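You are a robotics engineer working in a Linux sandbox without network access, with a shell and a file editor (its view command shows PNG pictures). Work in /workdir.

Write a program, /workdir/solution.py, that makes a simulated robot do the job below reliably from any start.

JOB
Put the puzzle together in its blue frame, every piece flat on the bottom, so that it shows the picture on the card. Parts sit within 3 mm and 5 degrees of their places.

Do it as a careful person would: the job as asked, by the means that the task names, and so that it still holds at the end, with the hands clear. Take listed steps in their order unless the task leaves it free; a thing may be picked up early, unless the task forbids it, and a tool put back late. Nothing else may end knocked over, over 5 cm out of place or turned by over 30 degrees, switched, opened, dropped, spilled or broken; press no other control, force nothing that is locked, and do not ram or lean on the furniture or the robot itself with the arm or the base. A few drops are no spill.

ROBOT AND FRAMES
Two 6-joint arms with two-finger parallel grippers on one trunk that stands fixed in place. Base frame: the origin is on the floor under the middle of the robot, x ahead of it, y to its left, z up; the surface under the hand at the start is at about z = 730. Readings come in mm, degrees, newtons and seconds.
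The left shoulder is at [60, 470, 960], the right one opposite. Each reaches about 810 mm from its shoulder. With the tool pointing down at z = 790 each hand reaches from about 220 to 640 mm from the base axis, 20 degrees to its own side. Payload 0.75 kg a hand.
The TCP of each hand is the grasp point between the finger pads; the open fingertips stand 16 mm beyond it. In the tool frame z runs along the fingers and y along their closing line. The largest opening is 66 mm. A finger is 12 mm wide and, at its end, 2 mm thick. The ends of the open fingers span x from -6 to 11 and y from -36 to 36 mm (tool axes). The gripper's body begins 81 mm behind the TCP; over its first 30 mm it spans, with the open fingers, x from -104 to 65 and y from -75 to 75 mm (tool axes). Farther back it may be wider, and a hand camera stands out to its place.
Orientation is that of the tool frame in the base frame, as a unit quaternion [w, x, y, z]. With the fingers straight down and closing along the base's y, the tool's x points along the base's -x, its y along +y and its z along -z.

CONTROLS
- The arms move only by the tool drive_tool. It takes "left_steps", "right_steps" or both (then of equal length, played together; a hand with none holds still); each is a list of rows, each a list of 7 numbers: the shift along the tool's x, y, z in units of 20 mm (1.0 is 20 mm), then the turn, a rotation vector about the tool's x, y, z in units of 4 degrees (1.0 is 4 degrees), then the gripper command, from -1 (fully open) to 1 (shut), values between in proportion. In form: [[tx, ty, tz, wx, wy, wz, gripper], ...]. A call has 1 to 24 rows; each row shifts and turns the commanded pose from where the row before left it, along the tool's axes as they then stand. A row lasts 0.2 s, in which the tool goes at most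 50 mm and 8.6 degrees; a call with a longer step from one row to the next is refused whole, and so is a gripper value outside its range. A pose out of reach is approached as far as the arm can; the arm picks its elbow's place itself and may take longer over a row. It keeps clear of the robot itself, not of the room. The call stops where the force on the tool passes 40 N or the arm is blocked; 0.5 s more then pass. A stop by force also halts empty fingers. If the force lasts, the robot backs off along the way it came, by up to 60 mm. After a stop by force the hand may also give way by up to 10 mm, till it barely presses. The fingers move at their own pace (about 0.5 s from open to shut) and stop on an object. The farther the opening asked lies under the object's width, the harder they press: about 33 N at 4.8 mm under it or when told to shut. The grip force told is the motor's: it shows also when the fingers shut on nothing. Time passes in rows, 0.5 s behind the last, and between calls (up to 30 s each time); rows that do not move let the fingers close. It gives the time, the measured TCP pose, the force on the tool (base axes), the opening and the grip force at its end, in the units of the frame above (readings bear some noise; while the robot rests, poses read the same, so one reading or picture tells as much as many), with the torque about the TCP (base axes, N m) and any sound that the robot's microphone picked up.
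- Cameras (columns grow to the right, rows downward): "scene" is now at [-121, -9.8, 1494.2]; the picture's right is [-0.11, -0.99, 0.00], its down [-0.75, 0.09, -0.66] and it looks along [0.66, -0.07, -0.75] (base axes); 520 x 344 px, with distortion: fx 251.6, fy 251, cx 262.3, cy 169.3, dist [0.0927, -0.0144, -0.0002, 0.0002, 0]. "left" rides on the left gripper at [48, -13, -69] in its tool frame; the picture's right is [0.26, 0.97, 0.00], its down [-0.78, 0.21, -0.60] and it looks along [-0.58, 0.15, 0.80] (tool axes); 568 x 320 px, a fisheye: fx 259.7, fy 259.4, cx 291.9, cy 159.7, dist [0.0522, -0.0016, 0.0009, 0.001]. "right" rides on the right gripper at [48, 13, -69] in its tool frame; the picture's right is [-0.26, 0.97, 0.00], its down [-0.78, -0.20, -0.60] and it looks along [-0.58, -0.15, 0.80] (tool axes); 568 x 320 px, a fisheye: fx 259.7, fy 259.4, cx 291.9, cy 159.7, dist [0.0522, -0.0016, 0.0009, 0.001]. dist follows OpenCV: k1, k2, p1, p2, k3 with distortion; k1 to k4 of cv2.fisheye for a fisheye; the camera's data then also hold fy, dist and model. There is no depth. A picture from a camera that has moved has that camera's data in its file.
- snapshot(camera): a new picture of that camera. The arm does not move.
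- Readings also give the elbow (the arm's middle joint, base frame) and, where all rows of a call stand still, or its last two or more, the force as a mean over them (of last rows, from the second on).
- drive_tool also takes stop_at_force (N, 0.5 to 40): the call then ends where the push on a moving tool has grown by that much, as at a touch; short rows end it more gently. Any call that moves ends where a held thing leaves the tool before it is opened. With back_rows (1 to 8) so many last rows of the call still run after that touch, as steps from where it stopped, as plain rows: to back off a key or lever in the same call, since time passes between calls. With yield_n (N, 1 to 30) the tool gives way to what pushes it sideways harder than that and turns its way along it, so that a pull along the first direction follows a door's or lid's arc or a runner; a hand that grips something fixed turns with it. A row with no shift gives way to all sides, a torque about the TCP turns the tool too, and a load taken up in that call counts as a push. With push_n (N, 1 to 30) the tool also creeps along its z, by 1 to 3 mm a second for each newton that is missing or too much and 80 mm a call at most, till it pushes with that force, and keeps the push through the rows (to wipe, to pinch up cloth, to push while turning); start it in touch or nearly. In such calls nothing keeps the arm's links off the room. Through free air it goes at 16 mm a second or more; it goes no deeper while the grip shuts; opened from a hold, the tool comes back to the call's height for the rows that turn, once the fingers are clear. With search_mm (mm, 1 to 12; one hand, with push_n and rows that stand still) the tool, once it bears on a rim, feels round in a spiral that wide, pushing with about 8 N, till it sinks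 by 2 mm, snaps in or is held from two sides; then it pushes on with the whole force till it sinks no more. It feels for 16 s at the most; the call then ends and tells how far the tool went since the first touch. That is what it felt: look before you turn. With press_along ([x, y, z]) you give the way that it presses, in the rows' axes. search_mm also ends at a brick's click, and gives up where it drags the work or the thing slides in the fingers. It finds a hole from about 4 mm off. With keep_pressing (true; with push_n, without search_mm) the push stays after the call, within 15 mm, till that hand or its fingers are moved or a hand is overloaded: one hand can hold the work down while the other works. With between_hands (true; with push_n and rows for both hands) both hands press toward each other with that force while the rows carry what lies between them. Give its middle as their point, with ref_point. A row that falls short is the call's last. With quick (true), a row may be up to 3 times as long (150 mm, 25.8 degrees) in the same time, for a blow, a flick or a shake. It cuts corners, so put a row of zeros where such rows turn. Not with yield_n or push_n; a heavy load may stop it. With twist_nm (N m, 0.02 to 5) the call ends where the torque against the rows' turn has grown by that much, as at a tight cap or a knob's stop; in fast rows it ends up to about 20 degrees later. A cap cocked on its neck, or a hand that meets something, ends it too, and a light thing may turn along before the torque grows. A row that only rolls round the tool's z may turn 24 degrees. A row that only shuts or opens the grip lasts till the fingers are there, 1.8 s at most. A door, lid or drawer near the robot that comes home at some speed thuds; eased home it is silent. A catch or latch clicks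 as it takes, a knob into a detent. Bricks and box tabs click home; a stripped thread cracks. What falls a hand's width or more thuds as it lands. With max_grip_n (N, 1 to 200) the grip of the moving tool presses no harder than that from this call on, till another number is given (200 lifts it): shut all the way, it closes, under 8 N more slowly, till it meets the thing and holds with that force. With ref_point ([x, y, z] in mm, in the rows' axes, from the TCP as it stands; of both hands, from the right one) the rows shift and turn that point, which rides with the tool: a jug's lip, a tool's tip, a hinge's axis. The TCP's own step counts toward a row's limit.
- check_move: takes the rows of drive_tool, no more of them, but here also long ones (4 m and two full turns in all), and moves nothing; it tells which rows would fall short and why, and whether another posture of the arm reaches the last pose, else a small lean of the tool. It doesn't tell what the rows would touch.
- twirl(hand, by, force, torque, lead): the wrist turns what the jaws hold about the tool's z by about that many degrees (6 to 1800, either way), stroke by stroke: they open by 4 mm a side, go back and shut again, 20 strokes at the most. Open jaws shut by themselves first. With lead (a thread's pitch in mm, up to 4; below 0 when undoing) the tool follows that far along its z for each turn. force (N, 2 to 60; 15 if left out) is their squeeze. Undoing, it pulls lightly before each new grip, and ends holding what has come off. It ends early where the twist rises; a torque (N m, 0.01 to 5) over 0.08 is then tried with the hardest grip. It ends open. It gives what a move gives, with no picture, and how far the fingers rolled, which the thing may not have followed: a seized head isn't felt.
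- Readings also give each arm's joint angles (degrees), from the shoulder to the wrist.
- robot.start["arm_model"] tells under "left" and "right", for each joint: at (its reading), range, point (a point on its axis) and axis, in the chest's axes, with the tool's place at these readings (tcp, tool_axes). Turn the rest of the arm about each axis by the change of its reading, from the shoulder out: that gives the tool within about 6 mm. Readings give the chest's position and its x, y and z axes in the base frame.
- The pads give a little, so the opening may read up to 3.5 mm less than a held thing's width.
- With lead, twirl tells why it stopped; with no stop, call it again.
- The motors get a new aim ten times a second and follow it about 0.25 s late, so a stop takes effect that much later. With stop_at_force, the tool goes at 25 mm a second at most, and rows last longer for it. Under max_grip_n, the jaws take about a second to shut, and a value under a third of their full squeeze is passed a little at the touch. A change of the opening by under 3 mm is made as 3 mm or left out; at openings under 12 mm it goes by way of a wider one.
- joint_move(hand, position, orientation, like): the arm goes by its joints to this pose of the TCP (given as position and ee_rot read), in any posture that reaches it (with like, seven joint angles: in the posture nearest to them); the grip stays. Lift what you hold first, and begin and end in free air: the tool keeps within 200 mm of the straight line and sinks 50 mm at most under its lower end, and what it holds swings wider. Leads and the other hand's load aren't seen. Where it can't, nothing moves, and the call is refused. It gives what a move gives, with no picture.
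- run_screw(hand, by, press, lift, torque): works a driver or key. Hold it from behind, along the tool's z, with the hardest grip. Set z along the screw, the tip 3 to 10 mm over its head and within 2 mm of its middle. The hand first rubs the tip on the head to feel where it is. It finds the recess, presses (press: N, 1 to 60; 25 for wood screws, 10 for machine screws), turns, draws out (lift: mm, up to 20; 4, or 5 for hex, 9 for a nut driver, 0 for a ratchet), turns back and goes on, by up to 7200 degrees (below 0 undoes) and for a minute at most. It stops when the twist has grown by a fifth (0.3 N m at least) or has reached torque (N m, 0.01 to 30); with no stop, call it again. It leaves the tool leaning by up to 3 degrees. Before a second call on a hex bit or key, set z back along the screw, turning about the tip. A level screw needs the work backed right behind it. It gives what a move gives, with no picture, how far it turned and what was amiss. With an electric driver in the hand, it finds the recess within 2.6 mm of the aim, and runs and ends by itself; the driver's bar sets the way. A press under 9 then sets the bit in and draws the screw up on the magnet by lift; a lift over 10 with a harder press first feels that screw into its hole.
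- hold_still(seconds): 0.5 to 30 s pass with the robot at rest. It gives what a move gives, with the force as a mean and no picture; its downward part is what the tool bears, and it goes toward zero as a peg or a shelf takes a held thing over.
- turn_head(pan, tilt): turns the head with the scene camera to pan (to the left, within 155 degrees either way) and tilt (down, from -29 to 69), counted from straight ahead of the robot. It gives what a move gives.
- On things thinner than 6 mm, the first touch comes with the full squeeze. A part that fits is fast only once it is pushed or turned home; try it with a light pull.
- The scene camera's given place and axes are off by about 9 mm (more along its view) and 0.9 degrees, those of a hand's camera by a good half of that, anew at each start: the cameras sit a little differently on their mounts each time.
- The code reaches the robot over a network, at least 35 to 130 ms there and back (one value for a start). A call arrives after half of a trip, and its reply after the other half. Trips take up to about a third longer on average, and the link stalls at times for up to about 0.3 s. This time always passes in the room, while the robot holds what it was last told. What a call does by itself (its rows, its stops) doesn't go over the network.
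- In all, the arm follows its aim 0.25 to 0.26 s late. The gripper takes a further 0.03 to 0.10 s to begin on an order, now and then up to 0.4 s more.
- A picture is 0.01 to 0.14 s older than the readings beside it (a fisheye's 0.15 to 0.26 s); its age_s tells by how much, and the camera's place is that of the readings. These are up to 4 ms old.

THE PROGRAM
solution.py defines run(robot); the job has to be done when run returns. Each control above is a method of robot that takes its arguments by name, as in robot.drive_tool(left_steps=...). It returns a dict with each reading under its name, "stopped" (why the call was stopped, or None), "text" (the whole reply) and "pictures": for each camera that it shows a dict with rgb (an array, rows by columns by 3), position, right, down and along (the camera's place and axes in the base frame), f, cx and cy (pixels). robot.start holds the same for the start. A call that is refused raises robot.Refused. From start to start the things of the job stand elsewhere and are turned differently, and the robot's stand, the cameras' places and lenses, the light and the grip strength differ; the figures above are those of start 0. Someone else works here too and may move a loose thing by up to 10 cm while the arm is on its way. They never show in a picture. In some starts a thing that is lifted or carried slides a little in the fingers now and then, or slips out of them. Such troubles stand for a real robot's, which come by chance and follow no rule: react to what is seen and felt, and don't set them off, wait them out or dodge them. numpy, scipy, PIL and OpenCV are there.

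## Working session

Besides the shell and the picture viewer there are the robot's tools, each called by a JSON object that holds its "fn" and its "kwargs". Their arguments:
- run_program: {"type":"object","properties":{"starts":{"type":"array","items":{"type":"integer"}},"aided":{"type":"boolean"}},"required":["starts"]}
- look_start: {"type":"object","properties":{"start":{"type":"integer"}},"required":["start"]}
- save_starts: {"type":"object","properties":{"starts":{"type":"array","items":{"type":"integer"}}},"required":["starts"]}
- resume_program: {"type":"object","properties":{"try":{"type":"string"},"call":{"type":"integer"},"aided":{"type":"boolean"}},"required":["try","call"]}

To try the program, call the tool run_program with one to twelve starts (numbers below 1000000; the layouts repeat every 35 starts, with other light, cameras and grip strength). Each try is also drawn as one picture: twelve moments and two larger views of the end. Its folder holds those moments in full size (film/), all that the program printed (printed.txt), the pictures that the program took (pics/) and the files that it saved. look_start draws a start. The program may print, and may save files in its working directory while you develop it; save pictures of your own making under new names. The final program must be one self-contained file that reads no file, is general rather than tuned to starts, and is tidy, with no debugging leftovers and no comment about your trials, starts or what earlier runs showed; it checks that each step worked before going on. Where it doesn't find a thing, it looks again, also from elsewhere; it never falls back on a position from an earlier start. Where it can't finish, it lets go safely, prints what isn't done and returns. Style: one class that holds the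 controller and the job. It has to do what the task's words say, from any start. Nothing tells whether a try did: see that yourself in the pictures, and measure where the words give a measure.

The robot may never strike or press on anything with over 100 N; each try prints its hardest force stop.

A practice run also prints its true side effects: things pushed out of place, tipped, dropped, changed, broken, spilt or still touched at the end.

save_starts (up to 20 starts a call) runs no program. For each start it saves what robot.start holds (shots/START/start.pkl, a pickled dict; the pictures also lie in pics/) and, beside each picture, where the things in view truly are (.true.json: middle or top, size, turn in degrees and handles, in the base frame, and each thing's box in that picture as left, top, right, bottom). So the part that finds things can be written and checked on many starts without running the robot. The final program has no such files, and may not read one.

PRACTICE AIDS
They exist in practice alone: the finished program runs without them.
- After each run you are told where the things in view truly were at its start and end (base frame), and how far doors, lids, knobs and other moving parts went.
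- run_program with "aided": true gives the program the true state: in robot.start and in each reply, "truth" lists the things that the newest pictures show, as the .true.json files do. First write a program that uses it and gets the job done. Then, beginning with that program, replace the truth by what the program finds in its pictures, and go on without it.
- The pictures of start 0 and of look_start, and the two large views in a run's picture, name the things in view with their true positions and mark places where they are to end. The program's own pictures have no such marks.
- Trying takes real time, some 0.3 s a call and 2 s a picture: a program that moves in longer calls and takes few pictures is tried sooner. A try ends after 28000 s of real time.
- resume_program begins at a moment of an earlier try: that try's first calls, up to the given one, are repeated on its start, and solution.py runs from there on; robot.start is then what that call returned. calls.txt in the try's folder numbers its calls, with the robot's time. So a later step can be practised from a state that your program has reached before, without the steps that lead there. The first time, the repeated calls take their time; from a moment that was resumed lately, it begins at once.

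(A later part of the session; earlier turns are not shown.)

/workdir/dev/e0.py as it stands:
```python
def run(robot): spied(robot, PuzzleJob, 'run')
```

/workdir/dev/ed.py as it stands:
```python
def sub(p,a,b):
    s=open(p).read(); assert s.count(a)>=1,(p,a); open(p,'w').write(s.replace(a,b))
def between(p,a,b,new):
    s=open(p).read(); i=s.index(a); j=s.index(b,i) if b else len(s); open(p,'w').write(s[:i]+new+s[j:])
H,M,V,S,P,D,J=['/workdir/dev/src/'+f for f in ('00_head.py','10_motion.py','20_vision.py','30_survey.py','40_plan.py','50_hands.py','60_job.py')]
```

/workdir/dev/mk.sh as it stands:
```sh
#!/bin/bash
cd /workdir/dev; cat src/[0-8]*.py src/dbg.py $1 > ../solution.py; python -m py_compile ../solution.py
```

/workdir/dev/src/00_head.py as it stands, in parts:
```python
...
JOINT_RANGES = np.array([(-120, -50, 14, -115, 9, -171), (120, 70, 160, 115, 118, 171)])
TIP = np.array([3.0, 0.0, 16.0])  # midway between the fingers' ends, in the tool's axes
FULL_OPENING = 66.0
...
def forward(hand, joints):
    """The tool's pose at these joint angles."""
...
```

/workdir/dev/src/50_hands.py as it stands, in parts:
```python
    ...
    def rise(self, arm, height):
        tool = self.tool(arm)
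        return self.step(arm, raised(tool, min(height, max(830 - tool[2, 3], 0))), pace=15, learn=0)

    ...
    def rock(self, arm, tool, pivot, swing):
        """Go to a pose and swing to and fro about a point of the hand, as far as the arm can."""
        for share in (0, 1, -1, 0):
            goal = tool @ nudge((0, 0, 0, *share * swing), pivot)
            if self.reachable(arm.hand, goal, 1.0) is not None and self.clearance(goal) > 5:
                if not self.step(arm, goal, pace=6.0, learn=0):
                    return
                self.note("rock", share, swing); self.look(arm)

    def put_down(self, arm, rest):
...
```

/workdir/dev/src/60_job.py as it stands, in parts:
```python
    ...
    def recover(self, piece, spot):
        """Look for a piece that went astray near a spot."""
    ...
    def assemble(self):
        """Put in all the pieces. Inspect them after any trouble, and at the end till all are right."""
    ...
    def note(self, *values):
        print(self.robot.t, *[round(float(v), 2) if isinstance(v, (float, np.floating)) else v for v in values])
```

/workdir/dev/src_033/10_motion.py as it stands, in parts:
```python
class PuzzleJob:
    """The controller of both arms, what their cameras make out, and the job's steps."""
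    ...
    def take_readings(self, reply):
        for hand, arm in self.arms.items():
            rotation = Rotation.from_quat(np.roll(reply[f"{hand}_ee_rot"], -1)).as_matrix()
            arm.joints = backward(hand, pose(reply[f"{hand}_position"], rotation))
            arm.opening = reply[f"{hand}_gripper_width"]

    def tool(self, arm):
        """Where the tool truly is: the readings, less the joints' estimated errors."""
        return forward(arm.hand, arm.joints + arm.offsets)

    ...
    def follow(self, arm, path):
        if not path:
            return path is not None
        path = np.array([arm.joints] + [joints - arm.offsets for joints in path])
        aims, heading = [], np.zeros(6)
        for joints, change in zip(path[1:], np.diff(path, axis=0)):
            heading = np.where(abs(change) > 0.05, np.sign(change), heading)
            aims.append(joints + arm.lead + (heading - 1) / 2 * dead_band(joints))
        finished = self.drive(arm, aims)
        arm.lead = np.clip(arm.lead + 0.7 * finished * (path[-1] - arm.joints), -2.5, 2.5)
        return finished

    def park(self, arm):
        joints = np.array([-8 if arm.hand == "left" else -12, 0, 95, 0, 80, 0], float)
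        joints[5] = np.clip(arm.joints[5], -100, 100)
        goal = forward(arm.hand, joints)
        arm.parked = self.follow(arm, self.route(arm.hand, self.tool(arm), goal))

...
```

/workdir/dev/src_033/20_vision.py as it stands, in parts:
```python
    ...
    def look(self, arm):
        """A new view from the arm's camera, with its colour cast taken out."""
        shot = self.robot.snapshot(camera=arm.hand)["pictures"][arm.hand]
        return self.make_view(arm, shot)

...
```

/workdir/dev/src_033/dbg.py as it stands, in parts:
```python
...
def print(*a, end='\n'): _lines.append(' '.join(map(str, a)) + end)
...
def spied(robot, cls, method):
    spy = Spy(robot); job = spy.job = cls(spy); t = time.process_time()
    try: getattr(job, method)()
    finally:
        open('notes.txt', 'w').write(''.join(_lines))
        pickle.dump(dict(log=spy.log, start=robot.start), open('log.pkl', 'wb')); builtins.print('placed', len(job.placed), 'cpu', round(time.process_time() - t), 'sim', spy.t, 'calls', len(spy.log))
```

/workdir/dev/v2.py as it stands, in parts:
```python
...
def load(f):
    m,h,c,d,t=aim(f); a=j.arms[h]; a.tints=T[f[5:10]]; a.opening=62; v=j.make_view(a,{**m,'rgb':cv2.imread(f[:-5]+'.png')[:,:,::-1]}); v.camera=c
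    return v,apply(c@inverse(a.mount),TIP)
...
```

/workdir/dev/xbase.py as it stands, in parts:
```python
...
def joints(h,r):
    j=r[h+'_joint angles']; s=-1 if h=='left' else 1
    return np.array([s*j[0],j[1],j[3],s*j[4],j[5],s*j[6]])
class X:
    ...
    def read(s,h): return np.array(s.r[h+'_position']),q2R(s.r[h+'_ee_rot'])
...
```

```bash
cd /workdir/dev; cat > ../solution.py <<'EOF'
def run(robot):
    def go(tag, rows):
        r = robot.drive_tool(left_steps=rows)
        print(tag, r["time_s"], r["left_position"], r["left_ee_rot"], r["left_joint angles"], r["stopped"], [l[:420] for l in r["text"].split("\n") if "short" in l])
    go("still", [[0, 0, 0, 0, 0, 0, -0.67]])
    go("rise", [[21.4/60, 1.4/60, -27.7/60, 0, 0, 0, -0.67]] * 3)
EOF
grep -n "^def forward" -A36 src/00_head.py; grep -n "^def change_of" -A6 src/00_head.py
```

```text
313:def forward(hand, joints):
314-    """The tool's pose at these joint angles."""
315-    waist = turn("z", joints[0])
316-    forearm = waist @ turn("y", joints[1] + joints[2] - 90)
317-    tool = forearm @ turn("x", joints[3]) @ turn("y", joints[4]) @ turn("x", joints[5]) @ turn("y", 90)
318-    upper = waist @ turn("y", joints[1] + ELBOW_KINK)[:, 2]
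319-    return pose(SHOULDERS[hand] + UPPER_ARM * upper + FOREARM * forearm[:, 0]
320-                + WRIST_TO_TCP * tool[:, 2], tool)
321-
322-
323-def backward(hand, tool):
324-    """The joint angles for a pose of the tool; the arm is stretched straight if it is too far."""
325-    wrist = tool[:3, 3] - WRIST_TO_TCP * tool[:3, 2] - SHOULDERS[hand]
326-    radius, distance = np.hypot(*wrist[:2]), np.linalg.norm(wrist)
327-    bend = (UPPER_ARM ** 2 + distance ** 2 - FOREARM ** 2) / (2 * UPPER_ARM * distance)
328-    upper = np.arctan2(radius, wrist[2]) - np.arccos(min(bend, 1))
329-    dip = np.degrees(np.arctan2(UPPER_ARM * np.cos(upper) - wrist[2],
330-                                radius - UPPER_ARM * np.sin(upper)))
331-    waist, shoulder = np.degrees(np.arctan2(wrist[1], wrist[0])), np.degrees(upper) - ELBOW_KINK
332-    rest = (turn("z", waist) @ turn("y", dip)).T @ tool[:3, :3] @ turn("y", -90)
333-    wrist_joints = np.degrees([np.arctan2(rest[1, 0], -rest[2, 0]),
334-                               np.arccos(np.clip(rest[0, 0], -1, 1)),
335-                               np.arctan2(rest[0, 1], rest[0, 2])])
336-    return np.r_[waist, shoulder, dip + 90 - shoulder, wrist_joints]
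337-
338-
339-def dead_band(joints):
340-    """How far each joint's aim has to come back before the joint follows it the other way."""
341-    return np.array([0.28, 1.0 + max(joints[1] - 35, 0) / 28, 0.7, 0.24, 0.4, 0.2])
342-
343-
344-def project(view, points):
345-    """The pixels at which a fisheye view shows these points."""
346-    local = apply(inverse(view.camera), points)
347-    radius = np.hypot(local[..., 0], local[..., 1]) + 1e-9
348-    angle = np.arctan2(radius, local[..., 2])
349-    scale = angle * np.polyval(view.distortion, np.minimum(angle, 1.5) ** 2) / radius
86:def change_of(matrix, centre):
87-    """The shift and turn that nudge() would need to make this pose."""
88-    angles = Rotation.from_matrix(matrix[:3, :3]).as_rotvec(degrees=True)
89-    return np.r_[apply(matrix, centre) - centre, angles]
90-
91-
92-def unit(vectors):
```

{"fn": "resume_program", "kwargs": {"try": "034_start105012", "call": 232}}

```text
start 105012: the program ran to its end; ended at 299 s after 2 calls; force stops 0; side effects: none; picture: runs/044_start105012/film.png
truly, at the start (base frame, mm): puzzle piece middle [331.0, 212.0, 747.0], turned -24.0 degrees; puzzle piece middle [574.0, 5.0, 747.0], turned 18.0 degrees; puzzle piece middle [437.0, -269.0, 747.0], turned 7.0 degrees; puzzle piece middle [463.0, 113.0, 747.0], turned 20.0 degrees; puzzle piece middle [325.0, -392.0, 747.0], turned 1.0 degrees; puzzle piece middle [439.0, 325.0, 743.0], turned 102.0 degrees; puzzle piece middle [436.0, -419.0, 747.0], turned 124.0 degrees; puzzle piece middle [622.0, 268.0, 744.0], turned 1.0 degrees; puzzle piece middle [513.0, 221.0, 747.0], turned 47.0 degrees; puzzle piece middle [552.0, -277.0, 747.0], turned -45.0 degrees; puzzle piece middle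 [345.0, -300.0, 747.0], turned -163.0 degrees; puzzle frame middle [430.0, -75.0, 745.0], turned -90.0 degrees; cream project board middle [430.0, -75.0, 737.0], turned -90.0 degrees
truly, at the end (base frame, mm): puzzle piece middle [331.0, 212.0, 747.0], turned -24.0 degrees; puzzle piece middle [417.0, 228.0, 756.0], turned 76.0 degrees; puzzle piece middle [481.0, -5.0, 752.0], turned -90.0 degrees; puzzle piece middle [407.0, 188.0, 747.0], turned 76.0 degrees; puzzle piece middle [580.0, -510.0, 738.0], turned -170.0 degrees; puzzle piece middle [474.0, -48.0, 752.0], turned -90.0 degrees; puzzle piece middle [439.0, 325.0, 743.0], turned 102.0 degrees; puzzle piece middle [436.0, -419.0, 747.0], turned 124.0 degrees; puzzle piece middle [481.0, -99.0, 752.0], turned -90.0 degrees; puzzle piece middle [513.0, 221.0, 747.0], turned 47.0 degrees; puzzle piece middle [552.0, -277.0, 747.0], turned -45.0 degrees; puzzle piece middle [474.0, -149.0, 752.0], turned -90.0 degrees; puzzle frame middle [430.0, -75.0, 745.0], turned -90.0 degrees; cream project board middle [430.0, -75.0, 737.0], turned -90.0 degrees; box of coloured card middle [295.0, -880.0, 769.0], turned 180.0 degrees
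still 298.1 [393.0, 219.9, 771.6] [0.018, 0.947, 0.011, 0.321] [49.1, 27.3, 0.0, 126.5, -93.5, 26.2, -42.4] None []
rise 299.2 [380.6, 226.9, 780.8] [0.015, 0.947, 0.01, 0.32] [50.1, 24.5, 0.0, 129.3, -91.7, 26.9, -43.4] None []
```

```bash
cd /workdir/dev; cat > /tmp/e.py <<'EOF'
from ed import *
sub(M,'''        arm.lead = np.clip(arm.lead + 0.7 * finished * (path[-1] - arm.joints), -2.5, 2.5)
        return finished
''','''        if finished:
            self.adapt(arm, path[-1] - arm.joints)
        return finished

    def adapt(self, arm, miss):
        """Learn from what the joints missed in free air. What is too much for friction is put down
        to the commanded pose, which a blocked move may have left elsewhere."""
        lead = arm.lead + miss - 0.3 * np.clip(miss, -1.5, 1.5)
        arm.lead = np.clip(lead, -MOST_LEAD, MOST_LEAD)
        arm.aim = arm.aim + arm.lead - lead
        self.note("adapt", np.linalg.norm((forward(arm.hand, arm.joints + miss) - forward(arm.hand, arm.joints))[:3, 3]), miss, arm.lead - lead)
''')
sub(H,'TIP = np.array','MOST_LEAD = np.array([0.8, 1.5, 2.0, 2.0, 1.5, 2.0])  # of a joint\'s aim, against friction and sag\nTIP = np.array')
sub(D,'''                self.note("rock", share, swing); self.look(arm)\n''','')
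EOF
python < /tmp/e.py
cat > mkw2.py <<'EOF'
import sys,pickle,base64,glob
st=pickle.load(open('w2.pkl','rb')); L=pickle.load(open('../runs/035_start105012/log.pkl','rb'))
s=[e['state'] for e in L['log'] if 'state' in e and len(e['state']['placed'])==4][1]
st['card']=s['card']; st['loose']=s['loose']; st['arms']=s['arms']
src=''.join(open(f).read() for f in sorted(glob.glob('src/[0-8]*.py')))+open('src/dbg.py').read()
shots={h:{k:v for k,v in s.items() if k!='rgb'} for h,s in L['start']['pictures'].items()}
src+=f"\nimport base64\nSTATE,SHOTS=pickle.loads(base64.b64decode({base64.b64encode(pickle.dumps((st,shots)))!r}))\n"
src+='''
def run(robot):
    if not robot.start.get('pictures') or 'left' not in robot.start['pictures']: robot.start['pictures']=SHOTS
    def go(self):
        for k,v in STATE.items(): setattr(self,k,v)
        self.take_readings(robot.start); arm=self.arms['left']; arm.held=None; arm.parked=False; arm.command=-0.67
        for a in self.arms.values(): a.aim=a.joints.copy()
        self.rise(arm,35); self.recover(4,self.tool(arm)[:3,3]); self.assemble()
        for a in self.arms.values(): self.park(a)
        builtins.print(''.join([l for l in _lines if 'adapt' in l or '== ' in l][:16]))
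    PuzzleJob.go=go; spied(robot,PuzzleJob,'go')
'''
open('../solution.py','w').write(src); compile(src,'s','exec')
EOF
python mkw2.py
```

```text
(no output)
```

{"fn": "resume_program", "kwargs": {"try": "034_start105012", "call": 232}}

```text
start 105012: the program ran to its end; ended at 650 s after 323 calls; force stops 0; side effects: none; picture: runs/045_start105012/film.png
truly, at the start (base frame, mm): puzzle piece middle [331.0, 212.0, 747.0], turned -24.0 degrees; puzzle piece middle [574.0, 5.0, 747.0], turned 18.0 degrees; puzzle piece middle [437.0, -269.0, 747.0], turned 7.0 degrees; puzzle piece middle [463.0, 113.0, 747.0], turned 20.0 degrees; puzzle piece middle [325.0, -392.0, 747.0], turned 1.0 degrees; puzzle piece middle [439.0, 325.0, 743.0], turned 102.0 degrees; puzzle piece middle [436.0, -419.0, 747.0], turned 124.0 degrees; puzzle piece middle [622.0, 268.0, 744.0], turned 1.0 degrees; puzzle piece middle [513.0, 221.0, 747.0], turned 47.0 degrees; puzzle piece middle [552.0, -277.0, 747.0], turned -45.0 degrees; puzzle piece middle [345.0, -300.0, 747.0], turned -163.0 degrees; puzzle frame middle [430.0, -75.0, 745.0], turned -90.0 degrees; cream project board middle [430.0, -75.0, 737.0], turned -90.0 degrees
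truly, at the end (base frame, mm): puzzle piece middle [380.0, -5.0, 752.0], turned -90.0 degrees; puzzle piece middle [431.0, 1.0, 752.0], turned -90.0 degrees; puzzle piece middle [482.0, -5.0, 752.0], turned -90.0 degrees; puzzle piece middle [386.0, -49.0, 752.0], turned -91.0 degrees; puzzle piece middle [431.0, -49.0, 752.0], turned -90.0 degrees; puzzle piece middle [475.0, -49.0, 752.0], turned -90.0 degrees; puzzle piece middle [380.0, -100.0, 752.0], turned -89.0 degrees; puzzle piece middle [431.0, -100.0, 752.0], turned -90.0 degrees; puzzle piece middle [482.0, -100.0, 752.0], turned -90.0 degrees; puzzle piece middle [387.0, -149.0, 752.0], turned -90.0 degrees; puzzle piece middle [431.0, -143.0, 752.0], turned -90.0 degrees; puzzle piece middle [475.0, -150.0, 752.0], turned -90.0 degrees; box of coloured card middle [295.0, -880.0, 769.0], turned 180.0 degrees
303.9 adapt 35.84 [ 0.65  0.14 -6.58  0.43  5.12  1.2 ] [ 0.    0.    3.65  0.   -3.33  0.  ]
303.9 == piece 4 left [0. 1.] 18.0 False [417.41 233.79 763.01]
308.7 adapt 6.44 [-0.45  1.18 -0.87  0.91  0.86 -2.15] [ 0.    0.    0.61  0.   -0.6   0.  ]
323.4 adapt 2.63 [ 0.33 -0.09 -0.12 -1.62 -0.6   2.38] [ 0.   -0.1   0.35  0.   -0.12  0.  ]
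338.0 == piece 5 right [1. 0.] 0.0 False [ 581.05 -503.02  751.24]
343.8 adapt 5.37 [-0.99  0.92 -0.6   1.7  -0.31 -1.68] [ 0.  -0.4  0.   0.   0.   0. ]
346.6 adapt 15.32 [-0.26  0.22  2.31  1.86 -1.83 -0.83] [0. 0. 0. 0. 0. 0.]
363.9 adapt 18.9 [-0.15 -0.61 -1.99  1.95  0.64 -0.7 ] [0. 0. 0. 0. 0. 0.]
376.8 == piece 6 right [0. 1.] 10.0 False [ 438.22 -419.21  755.46]
381.5 adapt 6.48 [ 0.16  0.33  0.66 -1.03 -0.23  0.16] [0. 0. 0. 0. 0. 0.]
394.7 adapt 13.16 [-0.13 -0.53 -1.32  0.81  0.5  -0.22] [0. 0. 0. 0. 0. 0.]
412.1 == piece 7 right [-1. -0.] 0.0 False [ 559.82 -282.43  755.44]
423.2 adapt 8.86 [-0.17 -0.06  1.32 -0.85 -0.56  0.49] [0. 0. 0. 0. 0. 0.]
434.7 adapt 11.77 [-0.16 -0.33 -1.49  0.7   0.88 -0.1 ] [0. 0. 0. 0. 0. 0.]
455.4 adapt 9.77 [-0.11  0.24  0.81 -1.95 -0.3   1.08] [0. 0. 0. 0. 0. 0.]
455.4 == piece 0 left [-1. -0.] 0.0 False [324.15 216.37 754.86]

placed 12 cpu 25 sim 649.8 calls 323
```

```bash
cd /workdir/dev; ./mk.sh e0.py; df -h /workdir | tail -1
```

```text
/dev/vda        252G  5.9G   76G   8% /
```

{"fn": "run_program", "kwargs": {"starts": [120034,121015,122032,123013,124029,125011,126027,127008]}}

```text
start 120034: the program ran to its end; ended at 711 s after 603 calls; force stops 0; side effects: none; picture: runs/046_start120034/film.png
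truly, at the start (base frame, mm): puzzle piece middle [282.0, 236.0, 747.0], turned 6.0 degrees; puzzle piece middle [275.0, 120.0, 747.0], turned 104.0 degrees; puzzle piece middle [548.0, -231.0, 748.0], turned -175.0 degrees; puzzle piece middle [537.0, 99.0, 747.0], turned 80.0 degrees; puzzle piece middle [426.0, -363.0, 747.0], turned -81.0 degrees; puzzle piece middle [269.0, -456.0, 744.0], turned -84.0 degrees; puzzle piece middle [315.0, 302.0, 745.0], turned -180.0 degrees; puzzle piece middle [474.0, -517.0, 738.0], turned 51.0 degrees; puzzle piece middle [535.0, 299.0, 746.0], turned -111.0 degrees; puzzle piece middle [419.0, 330.0, 738.0], turned 123.0 degrees; puzzle piece middle [541.0, -98.0, 747.0], turned 139.0 degrees; puzzle piece middle [268.0, -288.0, 747.0], turned 153.0 degrees; puzzle frame middle [380.0, -75.0, 745.0], turned -90.0 degrees; cream project board middle [380.0, -75.0, 737.0], turned -90.0 degrees
truly, at the end (base frame, mm): puzzle piece middle [329.0, -4.0, 752.0], turned -89.0 degrees; puzzle piece middle [380.0, 2.0, 752.0], turned -90.0 degrees; puzzle piece middle [431.0, -4.0, 752.0], turned -90.0 degrees; puzzle piece middle [337.0, -48.0, 752.0], turned -90.0 degrees; puzzle piece middle [380.0, -48.0, 752.0], turned -90.0 degrees; puzzle piece middle [425.0, -48.0, 752.0], turned -90.0 degrees; puzzle piece middle [329.0, -99.0, 752.0], turned -91.0 degrees; puzzle piece middle [380.0, -99.0, 752.0], turned -90.0 degrees; puzzle piece middle [431.0, -99.0, 752.0], turned -90.0 degrees; puzzle piece middle [336.0, -149.0, 752.0], turned -90.0 degrees; puzzle piece middle [380.0, -142.0, 752.0], turned -90.0 degrees; puzzle piece middle [425.0, -149.0, 752.0], turned -90.0 degrees
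placed 12 cpu 49 sim 710.6 calls 603

start 121015: the program ran to its end; ended at 725 s after 621 calls; force stops 0; side effects: none; picture: runs/046_start121015/film.png
truly, at the start (base frame, mm): puzzle piece middle [282.0, 186.0, 747.0], turned 6.0 degrees; puzzle piece middle [266.0, 100.0, 747.0], turned 179.0 degrees; puzzle piece middle [531.0, -206.0, 747.0], turned 114.0 degrees; puzzle piece middle [526.0, 75.0, 747.0], turned 7.0 degrees; puzzle piece middle [505.0, -484.0, 747.0], turned 0.0 degrees; puzzle piece middle [262.0, -506.0, 744.0], turned 90.0 degrees; puzzle piece middle [572.0, 203.0, 743.0], turned 133.0 degrees; puzzle piece middle [388.0, -509.0, 744.0], turned -93.0 degrees; puzzle piece middle [435.0, 275.0, 743.0], turned -33.0 degrees; puzzle piece middle [389.0, 105.0, 747.0], turned -173.0 degrees; puzzle piece middle [485.0, -313.0, 747.0], turned -94.0 degrees; puzzle piece middle [348.0, -396.0, 747.0], turned -10.0 degrees; puzzle frame middle [380.0, -125.0, 745.0], turned -90.0 degrees; cream project board middle [380.0, -125.0, 737.0], turned -90.0 degrees; harbour picture card middle [677.0, -214.0, 841.0], turned -92.0 degrees
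truly, at the end (base frame, mm): puzzle piece middle [330.0, -54.0, 752.0], turned -90.0 degrees; puzzle piece middle [380.0, -47.0, 752.0], turned -90.0 degrees; puzzle piece middle [431.0, -54.0, 752.0], turned -90.0 degrees; puzzle piece middle [336.0, -98.0, 752.0], turned -90.0 degrees; puzzle piece middle [380.0, -98.0, 752.0], turned -90.0 degrees; puzzle piece middle [425.0, -98.0, 752.0], turned -90.0 degrees; puzzle piece middle [330.0, -148.0, 752.0], turned -90.0 degrees; puzzle piece middle [381.0, -149.0, 752.0], turned -91.0 degrees; puzzle piece middle [431.0, -149.0, 752.0], turned -90.0 degrees; puzzle piece middle [336.0, -198.0, 752.0], turned -90.0 degrees; puzzle piece middle [380.0, -192.0, 752.0], turned -91.0 degrees; puzzle piece middle [424.0, -199.0, 752.0], turned -90.0 degrees
placed 12 cpu 51 sim 724.9 calls 621

start 122032: the program ran to its end; ended at 673 s after 613 calls; force stops 0; side effects: none; picture: runs/046_start122032/film.png
truly, at the start (base frame, mm): puzzle piece middle [221.0, 110.0, 747.0], turned 173.0 degrees; puzzle piece middle [225.0, -30.0, 747.0], turned 104.0 degrees; puzzle piece middle [337.0, -419.0, 747.0], turned 7.0 degrees; puzzle piece middle [524.0, 26.0, 743.0], turned 16.0 degrees; puzzle piece middle [471.0, -579.0, 747.0], turned -155.0 degrees; puzzle piece middle [250.0, -626.0, 738.0], turned -101.0 degrees; puzzle piece middle [325.0, 132.0, 747.0], turned -108.0 degrees; puzzle piece middle [342.0, -599.0, 746.0], turned 81.0 degrees; puzzle piece middle [427.0, 128.0, 747.0], turned -31.0 degrees; puzzle piece middle [440.0, -37.0, 747.0], turned 159.0 degrees; puzzle piece middle [485.0, -427.0, 747.0], turned 115.0 degrees; puzzle piece middle [254.0, -436.0, 747.0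], turned -13.0 degrees; puzzle frame middle [330.0, -225.0, 745.0], turned -90.0 degrees; cream project board middle [330.0, -225.0, 737.0], turned -90.0 degrees; harbour picture card middle [676.0, -255.0, 841.0], turned -87.0 degrees
truly, at the end (base frame, mm): puzzle piece middle [280.0, -154.0, 752.0], turned -90.0 degrees; puzzle piece middle [330.0, -148.0, 752.0], turned -90.0 degrees; puzzle piece middle [381.0, -155.0, 752.0], turned -90.0 degrees; puzzle piece middle [287.0, -198.0, 752.0], turned -90.0 degrees; puzzle piece middle [330.0, -198.0, 752.0], turned -90.0 degrees; puzzle piece middle [375.0, -198.0, 752.0], turned -90.0 degrees; puzzle piece middle [280.0, -249.0, 752.0], turned -90.0 degrees; puzzle piece middle [331.0, -249.0, 752.0], turned -90.0 degrees; puzzle piece middle [381.0, -249.0, 752.0], turned -90.0 degrees; puzzle piece middle [287.0, -298.0, 752.0], turned -90.0 degrees; puzzle piece middle [330.0, -292.0, 752.0], turned -91.0 degrees; puzzle piece middle [374.0, -299.0, 752.0], turned -91.0 degrees; puzzle frame middle [330.0, -225.0, 745.0], turned -90.0 degrees
placed 12 cpu 47 sim 672.6 calls 613

start 123013: the program ran to its end; ended at 673 s after 577 calls; force stops 0; side effects: none; picture: runs/046_start123013/film.png
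truly, at the start (base frame, mm): puzzle piece middle [267.0, 194.0, 747.0], turned -155.0 degrees; puzzle piece middle [275.0, 70.0, 747.0], turned 104.0 degrees; puzzle piece middle [401.0, -343.0, 747.0], turned 54.0 degrees; puzzle piece middle [520.0, 256.0, 745.0], turned 84.0 degrees; puzzle piece middle [542.0, -433.0, 747.0], turned 114.0 degrees; puzzle piece middle [386.0, -520.0, 743.0], turned 37.0 degrees; puzzle piece middle [573.0, 142.0, 743.0], turned -61.0 degrees; puzzle piece middle [295.0, -454.0, 747.0], turned -20.0 degrees; puzzle piece middle [397.0, 312.0, 738.0], turned -50.0 degrees; puzzle piece middle [429.0, 142.0, 747.0], turned 44.0 degrees; puzzle piece middle [527.0, -59.0, 747.0], turned 110.0 degrees; puzzle piece middle [297.0, -348.0, 747.0], turned 129.0 degrees; puzzle frame middle [380.0, -125.0, 745.0], turned -90.0 degrees; cream project board middle [380.0, -125.0, 737.0], turned -90.0 degrees
truly, at the end (base frame, mm): puzzle piece middle [329.0, -54.0, 752.0], turned -90.0 degrees; puzzle piece middle [380.0, -47.0, 752.0], turned -90.0 degrees; puzzle piece middle [431.0, -54.0, 752.0], turned -90.0 degrees; puzzle piece middle [336.0, -97.0, 752.0], turned -90.0 degrees; puzzle piece middle [380.0, -97.0, 752.0], turned -89.0 degrees; puzzle piece middle [424.0, -97.0, 752.0], turned -90.0 degrees; puzzle piece middle [330.0, -148.0, 752.0], turned -90.0 degrees; puzzle piece middle [381.0, -148.0, 752.0], turned -90.0 degrees; puzzle piece middle [431.0, -148.0, 752.0], turned -90.0 degrees; puzzle piece middle [337.0, -198.0, 752.0], turned -90.0 degrees; puzzle piece middle [381.0, -191.0, 752.0], turned -90.0 degrees; puzzle piece middle [425.0, -198.0, 752.0], turned -90.0 degrees
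placed 12 cpu 44 sim 672.7 calls 577

start 124029: the program ran to its end; ended at 666 s after 552 calls; force stops 0; side effects: none; picture: runs/046_start124029/film.png
truly, at the start (base frame, mm): puzzle piece middle [282.0, 86.0, 747.0], turned 6.0 degrees; puzzle piece middle [275.0, -30.0, 747.0], turned 104.0 degrees; puzzle piece middle [390.0, -407.0, 747.0], turned -59.0 degrees; puzzle piece middle [551.0, 0.0, 747.0], turned -73.0 degrees; puzzle piece middle [517.0, -559.0, 747.0], turned -171.0 degrees; puzzle piece middle [355.0, -630.0, 738.0], turned 1.0 degrees; puzzle piece middle [501.0, 122.0, 747.0], turned 118.0 degrees; puzzle piece middle [279.0, -570.0, 747.0], turned 168.0 degrees; puzzle piece middle [327.0, 187.0, 738.0], turned -167.0 degrees; puzzle piece middle [397.0, -64.0, 747.0], turned 90.0 degrees; puzzle piece middle [542.0, -451.0, 747.0], turned -175.0 degrees; puzzle piece middle [535.0, -358.0, 747.0], turned 79.0 degrees; puzzle frame middle [380.0, -225.0, 745.0], turned -90.0 degrees; cream project board middle [380.0, -225.0, 737.0], turned -90.0 degrees; harbour picture card middle [726.0, -257.0, 841.0], turned -66.0 degrees
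truly, at the end (base frame, mm): puzzle piece middle [329.0, -156.0, 752.0], turned -90.0 degrees; puzzle piece middle [380.0, -149.0, 752.0], turned -90.0 degrees; puzzle piece middle [430.0, -156.0, 752.0], turned -90.0 degrees; puzzle piece middle [336.0, -199.0, 752.0], turned -90.0 degrees; puzzle piece middle [380.0, -199.0, 752.0], turned -90.0 degrees; puzzle piece middle [424.0, -199.0, 752.0], turned -90.0 degrees; puzzle piece middle [329.0, -250.0, 752.0], turned -90.0 degrees; puzzle piece middle [380.0, -250.0, 752.0], turned -90.0 degrees; puzzle piece middle [431.0, -250.0, 752.0], turned -90.0 degrees; puzzle piece middle [336.0, -300.0, 752.0], turned -90.0 degrees; puzzle piece middle [380.0, -293.0, 752.0], turned -90.0 degrees; puzzle piece middle [424.0, -300.0, 752.0], turned -90.0 degrees; puzzle frame middle [380.0, -225.0, 745.0], turned -90.0 degrees; cream project board middle [380.0, -225.0, 737.0], turned -90.0 degrees
placed 12 cpu 42 sim 666.1 calls 552

start 125011: the program ran to its end; ended at 719 s after 605 calls; force stops 0; side effects: none; picture: runs/046_start125011/film.png
truly, at the start (base frame, mm): puzzle piece middle [282.0, 36.0, 747.0], turned 6.0 degrees; puzzle piece middle [275.0, -80.0, 747.0], turned 104.0 degrees; puzzle piece middle [477.0, -495.0, 747.0], turned -70.0 degrees; puzzle piece middle [544.0, -117.0, 747.0], turned 125.0 degrees; puzzle piece middle [530.0, -637.0, 747.0], turned -110.0 degrees; puzzle piece middle [275.0, -592.0, 747.0], turned 1.0 degrees; puzzle piece middle [346.0, 175.0, 738.0], turned 16.0 degrees; puzzle piece middle [392.0, -639.0, 747.0], turned -173.0 degrees; puzzle piece middle [485.0, 83.0, 747.0], turned -5.0 degrees; puzzle piece middle [380.0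, -59.0, 747.0], turned -29.0 degrees; puzzle piece middle [562.0, -495.0, 744.0], turned 110.0 degrees; puzzle piece middle [315.0, -495.0, 747.0], turned 121.0 degrees; puzzle frame middle [380.0, -275.0, 745.0], turned -90.0 degrees; cream project board middle [380.0, -275.0, 737.0], turned -90.0 degrees; harbour picture card middle [705.0, -258.0, 841.0], turned -84.0 degrees
truly, at the end (base frame, mm): puzzle piece middle [329.0, -205.0, 752.0], turned -90.0 degrees; puzzle piece middle [379.0, -199.0, 752.0], turned -90.0 degrees; puzzle piece middle [430.0, -205.0, 752.0], turned -90.0 degrees; puzzle piece middle [335.0, -249.0, 752.0], turned -90.0 degrees; puzzle piece middle [379.0, -249.0, 752.0], turned -90.0 degrees; puzzle piece middle [424.0, -249.0, 752.0], turned -90.0 degrees; puzzle piece middle [329.0, -300.0, 752.0], turned -90.0 degrees; puzzle piece middle [380.0, -300.0, 752.0], turned -90.0 degrees; puzzle piece middle [430.0, -300.0, 752.0], turned -90.0 degrees; puzzle piece middle [336.0, -349.0, 752.0], turned -89.0 degrees; puzzle piece middle [379.0, -342.0, 752.0], turned -90.0 degrees; puzzle piece middle [423.0, -349.0, 752.0], turned -91.0 degrees; puzzle frame middle [379.0, -275.0, 745.0], turned -90.0 degrees; cream project board middle [380.0, -275.0, 737.0], turned -90.0 degrees
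placed 12 cpu 46 sim 718.5 calls 605

start 126027: the program ran to its end; ended at 667 s after 548 calls; force stops 0; side effects: none; picture: runs/046_start126027/film.png
truly, at the start (base frame, mm): puzzle piece middle [366.0, 200.0, 747.0], turned 170.0 degrees; puzzle piece middle [375.0, 120.0, 747.0], turned 104.0 degrees; puzzle piece middle [630.0, -127.0, 747.0], turned -119.0 degrees; puzzle piece middle [634.0, 99.0, 747.0], turned -136.0 degrees; puzzle piece middle [520.0, -360.0, 747.0], turned 35.0 degrees; puzzle piece middle [408.0, -474.0, 743.0], turned -52.0 degrees; puzzle piece middle [477.0, 216.0, 747.0], turned 147.0 degrees; puzzle piece middle [671.0, -432.0, 744.0], turned -109.0 degrees; puzzle piece middle [595.0, 300.0, 746.0], turned 128.0 degrees; puzzle piece middle [480.0, 113.0, 747.0], turned 179.0 degrees; puzzle piece middle [642.0, -219.0, 747.0], turned -3.0 degrees; puzzle piece middle [381.0, -271.0, 747.0], turned 79.0 degrees; puzzle frame middle [480.0, -75.0, 745.0], turned -90.0 degrees; cream project board middle [480.0, -75.0, 737.0], turned -90.0 degrees
truly, at the end (base frame, mm): puzzle piece middle [430.0, -5.0, 752.0], turned -90.0 degrees; puzzle piece middle [481.0, 2.0, 752.0], turned -90.0 degrees; puzzle piece middle [532.0, -5.0, 752.0], turned -90.0 degrees; puzzle piece middle [437.0, -48.0, 752.0], turned -90.0 degrees; puzzle piece middle [481.0, -49.0, 752.0], turned -90.0 degrees; puzzle piece middle [525.0, -49.0, 752.0], turned -90.0 degrees; puzzle piece middle [430.0, -99.0, 752.0], turned -90.0 degrees; puzzle piece middle [481.0, -99.0, 752.0], turned -90.0 degrees; puzzle piece middle [532.0, -100.0, 752.0], turned -90.0 degrees; puzzle piece middle [437.0, -149.0, 752.0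], turned -90.0 degrees; puzzle piece middle [481.0, -142.0, 752.0], turned -91.0 degrees; puzzle piece middle [525.0, -149.0, 752.0], turned -90.0 degrees; box of coloured card middle [345.0, -880.0, 769.0], turned 180.0 degrees
placed 12 cpu 45 sim 666.9 calls 548

start 127008: the program ran to its end; ended at 718 s after 601 calls; force stops 0; side effects: none; picture: runs/046_start127008/film.png
truly, at the start (base frame, mm): puzzle piece middle [282.0, 136.0, 747.0], turned 6.0 degrees; puzzle piece middle [273.0, 65.0, 747.0], turned -91.0 degrees; puzzle piece middle [498.0, -445.0, 747.0], turned 173.0 degrees; puzzle piece middle [525.0, 56.0, 747.0], turned -65.0 degrees; puzzle piece middle [527.0, -541.0, 747.0], turned 58.0 degrees; puzzle piece middle [299.0, -560.0, 744.0], turned -42.0 degrees; puzzle piece middle [380.0, 135.0, 747.0], turned -11.0 degrees; puzzle piece middle [398.0, -513.0, 747.0], turned 25.0 degrees; puzzle piece middle [500.0, 174.0, 747.0], turned -46.0 degrees; puzzle piece middle [403.0, 52.0, 747.0], turned -104.0 degrees; puzzle piece middle [448.0, -348.0, 747.0], turned 136.0 degrees; puzzle piece middle [265.0, -347.0, 747.0], turned -49.0 degrees; puzzle frame middle [380.0, -175.0, 745.0], turned -90.0 degrees; cream project board middle [380.0, -175.0, 737.0], turned -90.0 degrees
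truly, at the end (base frame, mm): puzzle piece middle [330.0, -104.0, 752.0], turned -90.0 degrees; puzzle piece middle [380.0, -97.0, 752.0], turned -90.0 degrees; puzzle piece middle [431.0, -104.0, 752.0], turned -90.0 degrees; puzzle piece middle [337.0, -147.0, 752.0], turned -90.0 degrees; puzzle piece middle [380.0, -147.0, 752.0], turned -90.0 degrees; puzzle piece middle [425.0, -147.0, 752.0], turned -90.0 degrees; puzzle piece middle [330.0, -198.0, 752.0], turned -90.0 degrees; puzzle piece middle [380.0, -198.0, 752.0], turned -90.0 degrees; puzzle piece middle [432.0, -198.0, 752.0], turned -90.0 degrees; puzzle piece middle [337.0, -247.0, 752.0], turned -90.0 degrees; puzzle piece middle [380.0, -241.0, 752.0], turned -90.0 degrees; puzzle piece middle [425.0, -248.0, 752.0], turned -91.0 degrees
truly, parts that move: stapler arm turns from 0 (shut) to 9 (open) degrees: -0 at the start, -0 to -0 on the way, -0 at the end; top white drawer unit drawer slides from 0 (shut) to 265 (open) mm: 0 at the start, 0 to 0 on the way, 0 at the end
placed 12 cpu 47 sim 717.8 calls 601
```

```bash
cd /workdir/dev; ls; ls src; wc -l src/*; grep -c WEDGED ../runs/046*/notes.txt; grep -h -i "cling" ../runs/046*/notes.txt | head -20; grep -h "adapt" ../runs/046*/notes.txt | head -20
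```

```text
a1.py
a2.py
a3.py
a4.py
a5.py
b1.py
b2.py
b3.py
c1.py
c2.py
cut0.py
d1.py
d2.py
d3.py
d4.py
dark
e0.py
e1.py
e2.py
e3.py
e4.py
e5.py
ed.py
ev.pkl
f1.py
f2.py
f3.py
f4.py
f5.py
fin.py
final.py
final_024.py
final_030.py
final_033.py
fr0.py
g1.py
g2.py
g3.py
g4.py
g5.py
h1.py
h2.py
h3.py
id.pkl
k1.py
lay.py
m2.py
m3.py
mk.sh
mk2.py
mkres.py
mkw.py
mkw2.py
mont.py
out
p1.py
p2.py
p3.py
plot.py
r1.py
rep.py
s1.py
s2.py
s3.py
sheet.py
sm.py
src
src_019
src_021
src_024
src_028
src_030
src_033
st1.npy
st1.py
st2.py
st3.py
st4.py
st5.py
t1.py
tex.pkl
v1.py
v2.py
v3.py
vis0.py
w1.py
w2.pkl
w2.py
wedge.pkl
x1.py
x2.py
x3.py
x4.py
x5.py
xbase.py
00_head.py
10_motion.py
20_vision.py
30_survey.py
40_plan.py
50_hands.py
60_job.py
dbg.py
   419 src/00_head.py
   202 src/10_motion.py
   292 src/20_vision.py
   203 src/30_survey.py
   211 src/40_plan.py
   337 src/50_hands.py
   271 src/60_job.py
    27 src/dbg.py
  1962 total
../runs/046_start120034/notes.txt:0
../runs/046_start121015/notes.txt:0
../runs/046_start122032/notes.txt:0
../runs/046_start123013/notes.txt:0
../runs/046_start124029/notes.txt:0
../runs/046_start125011/notes.txt:0
../runs/046_start126027/notes.txt:0
../runs/046_start127008/notes.txt:0
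107.7 cling -1 0.24 [-0.88  2.94 10.4 ]
107.7 cling 1 0.32 [-5.03  5.05 -1.98]
144.9 cling -1 0.07 [1.57 0.71 4.36]
144.9 cling 1 0.03 [2.36 1.3  0.76]
218.7 cling -1 0.06 [ 0.72 -1.47 -6.71]
218.7 cling 1 0.11 [-2.56 -1.84  6.21]
260.2 cling -1 0.09 [ 0.21  3.4  -3.28]
260.2 cling 1 0.1 [-0.08 -3.45 -2.55]
299.7 cling -1 0.21 [-0.53 -1.08 -6.05]
299.7 cling 1 0.15 [ 1.93 -2.45  1.35]
338.2 cling -1 0.1 [ 4.9   3.87 -3.05]
338.2 cling 1 0.07 [-3.76  1.16  6.56]
375.2 cling -1 0.04 [ 0.88  2.51 -0.94]
375.2 cling 1 0.06 [-5.61 -0.45  5.77]
416.3 cling -1 0.19 [0.77 3.79 8.36]
416.3 cling 1 0.12 [-2.45 -3.11  1.86]
451.4 cling -1 0.95 [ -4.78   0.94 -29.71]
451.4 cling 1 0.96 [  4.92   1.1  -29.68]
491.4 cling -1 0.06 [-2.21 -3.33 -2.62]
491.4 cling 1 0.16 [-1.12  3.33 -5.32]
5.2 adapt 2.5 [-0.29  0.08  0.32  0.2  -0.5  -0.15] [0. 0. 0. 0. 0. 0.]
7.6 adapt 1.31 [ 0.28  0.22 -0.57 -0.55  0.23 -0.08] [0. 0. 0. 0. 0. 0.]
10.2 adapt 3.21 [-0.05  0.49 -0.17  0.12 -0.08  0.06] [0. 0. 0. 0. 0. 0.]
13.2 adapt 3.44 [-0.36  0.12 -0.03  0.01  0.3  -0.  ] [0. 0. 0. 0. 0. 0.]
16.0 adapt 4.45 [ 0.46 -1.07  1.23 -0.61 -0.6  -0.39] [0. 0. 0. 0. 0. 0.]
21.0 adapt 4.12 [-0.1   0.   -0.46 -0.32 -0.55  1.07] [0. 0. 0. 0. 0. 0.]
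33.6 adapt 6.4 [-0.11  0.47  0.24  0.54  0.13 -0.41] [0. 0. 0. 0. 0. 0.]
38.3 adapt 7.89 [ 1.02 -0.21 -1.02 -1.14  0.85  1.07] [-0.25  0.    0.    0.    0.    0.  ]
41.5 adapt 3.11 [ 0.46 -0.35  0.21 -0.96 -0.01  0.38] [0. 0. 0. 0. 0. 0.]
42.9 adapt 5.68 [-0.42 -0.08 -0.55 -0.1   0.51 -0.21] [0. 0. 0. 0. 0. 0.]
44.4 adapt 2.62 [0.39 0.14 0.01 0.12 0.48 0.08] [0. 0. 0. 0. 0. 0.]
46.0 adapt 4.37 [ 0.08  0.56  0.28 -0.34 -0.05  0.44] [0. 0. 0. 0. 0. 0.]
52.8 adapt 2.03 [-0.55 -0.13 -0.39  0.77 -0.44 -0.65] [0. 0. 0. 0. 0. 0.]
54.7 adapt 1.99 [ 0.07 -0.28  0.24  0.31  0.01 -0.03] [0. 0. 0. 0. 0. 0.]
57.0 adapt 1.63 [ 0.06  0.38 -0.66 -0.06  0.19  0.05] [0. 0. 0. 0. 0. 0.]
59.7 adapt 1.5 [-0.1  -0.43  0.55  0.17 -0.36 -0.31] [0. 0. 0. 0. 0. 0.]
63.4 adapt 12.48 [-1.28  0.26  0.41  0.93 -0.27 -1.39] [0. 0. 0. 0. 0. 0.]
66.7 adapt 4.72 [ 0.53 -0.24 -0.26 -0.63  0.38  0.2 ] [0. 0. 0. 0. 0. 0.]
68.9 adapt 3.56 [ 0.32  0.59 -0.   -0.21 -0.1   0.37] [0. 0. 0. 0. 0. 0.]
71.7 adapt 4.25 [-0.24  0.4   0.3   0.57  0.16  0.06] [0. 0. 0. 0. 0. 0.]
```

```bash
cd /workdir/dev; cat fin.py; cat mk.sh; cat v1.py; cat m3.py
```

```text
import glob,re,ast
src=''.join(open(f).read() for f in sorted(glob.glob('/workdir/dev/src/[0-8]*.py')))
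src=src[:src.index('\n    def note(self')]
src=''.join(l for l in src.splitlines(True) if not l.lstrip().startswith('self.note('))
src+='\n\ndef run(robot):\n    PuzzleJob(robot).run()\n'
tree=ast.parse(src); open('/workdir/dev/final.py','w').write(src)
for i,l in enumerate(src.split('\n'),1):
    if len(l)>110: print(i,len(l),l.strip()[:60])
names=set(re.findall(r'\b[A-Z][A-Z_]{2,}\b',src))|{n.name for n in ast.walk(tree) if isinstance(n,ast.FunctionDef)}
print('unused',[n for n in names if len(re.findall(r'\b'+n+r'\b',src))<2]); print(len(src.split('\n')),'lines',sum(len(l)>100 for l in src.split('\n')),'over 100')
#!/bin/bash
cd /workdir/dev; cat src/[0-8]*.py src/dbg.py $1 > ../solution.py; python -m py_compile ../solution.py
exec(open('rep.py').read())
PuzzleJob.note=lambda *a:None
j=PuzzleJob(SimpleNamespace(start=pickle.load(open('../shots/0/start.pkl','rb'))))
def cam(m): return pose(m['position'],Rotation.from_matrix(np.array([m['right'],m['down'],m['along']]).T).as_matrix())
def aim(f):
    m=json.load(open(f)); h='left' if 'left' in f else 'right'; c=cam(m); tool=c@inverse(j.arms[h].mount)
    s=tool[:3,:3]@np.array([-np.sin(np.radians(17)),0,np.cos(np.radians(17))]); d=(760.5-c[2,3])/s[2]
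    return m,h,c,d,c[:3,3]+d*s
ev={}
for d in sorted(glob.glob('../runs/03[34]_start*')):
    fs=sorted((f for f in glob.glob(d+'/pics/*.json') if 'scene' not in f and 'true' not in f),key=lambda f:int(f.split('/')[-1].split('_')[0]))
    A=[aim(f) for f in fs]; first=next(i for i,a in enumerate(A) if i>2 and a[3]<170)
    rec=[i for i in range(first,len(A)) if A[i][3]>205 and A[i-1][3]<=205]
    ev[d]=[[fs[k][:-5]+'.png' for k in (i-3,i-2,i-1,i)] for i in rec]
    best={}
    for f,(m,h,c,dist,t) in list(zip(fs,A))[-4:]:
        if not 145<dist<175: continue
        j.arms[h].tints=[]; v=j.make_view(j.arms[h],{**m,'rgb':cv2.imread(f[:-5]+'.png')[:,:,::-1]}); v.camera=c
        j.placed={p:np.eye(4) for p in PIECES}; fits=[]
        pts=grid(np.linspace(-92,92,13),np.linspace(-68,68,10),[0]); ex=colour_features(chroma(painted(cv2.blur(j.picture,(40,40)),pts)))
        poses=np.array([pose(t+(x,y,z),turn('z',a-90)) for x in range(-30,31,6) for y in range(-84,85,6) for z in (-15,0,15) for a in (-6,-3,0,3,6)])
        st=j.best_pose(v,colour_features(v.hue),pts,ex,poses)
        al=j.fit(v,j.landmarks(v,st),st,(20,20,20,6,6,6),(16,12,8,5,3,2))
        e=j.landmarks(v,al.pose); fit=j.fit(v,e,al.pose,(.1,.1,2,1,1,.1),(5,3,2,2),play=(3,3,3))
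        if fit.support<0.6: continue
        for p in PIECES:
            pl=inverse(fit.slides[RIM])@fit.slides[p]; ch=change_of(pl,j.models[p].centre); w=np.linalg.norm(apply(fit.pose,j.models[p].centre)-t)
            if p not in best or w<best[p][0]: best[p]=(w,np.hypot(*ch[:2]),abs(ch[5]))
    print(d.split('start')[-1],f"{max(b[1] for b in best.values()):.1f}mm {max(b[2] for b in best.values()):.1f}deg" if best else 'n/a',f'searches {len(rec)}',end=' | ')
pickle.dump(ev,open('ev.pkl','wb'))
import sys,pickle,cv2,numpy as np,os
ev=pickle.load(open('ev.pkl','rb')); rows=[]
for d,es in ev.items():
    if not any(d.endswith(k) for k in sys.argv[2:]): continue
    for e in es:
        r=[]
        for f in e:
            im=cv2.resize(cv2.imread(f),(340,192),interpolation=cv2.INTER_AREA); cv2.putText(im,d.split('start')[-1]+' '+os.path.basename(f)[:-4],(4,16),0,.5,(0,255,255),2); r.append(im)
        rows.append(np.hstack(r))
cv2.imwrite('out/'+sys.argv[1],np.vstack(rows))
```

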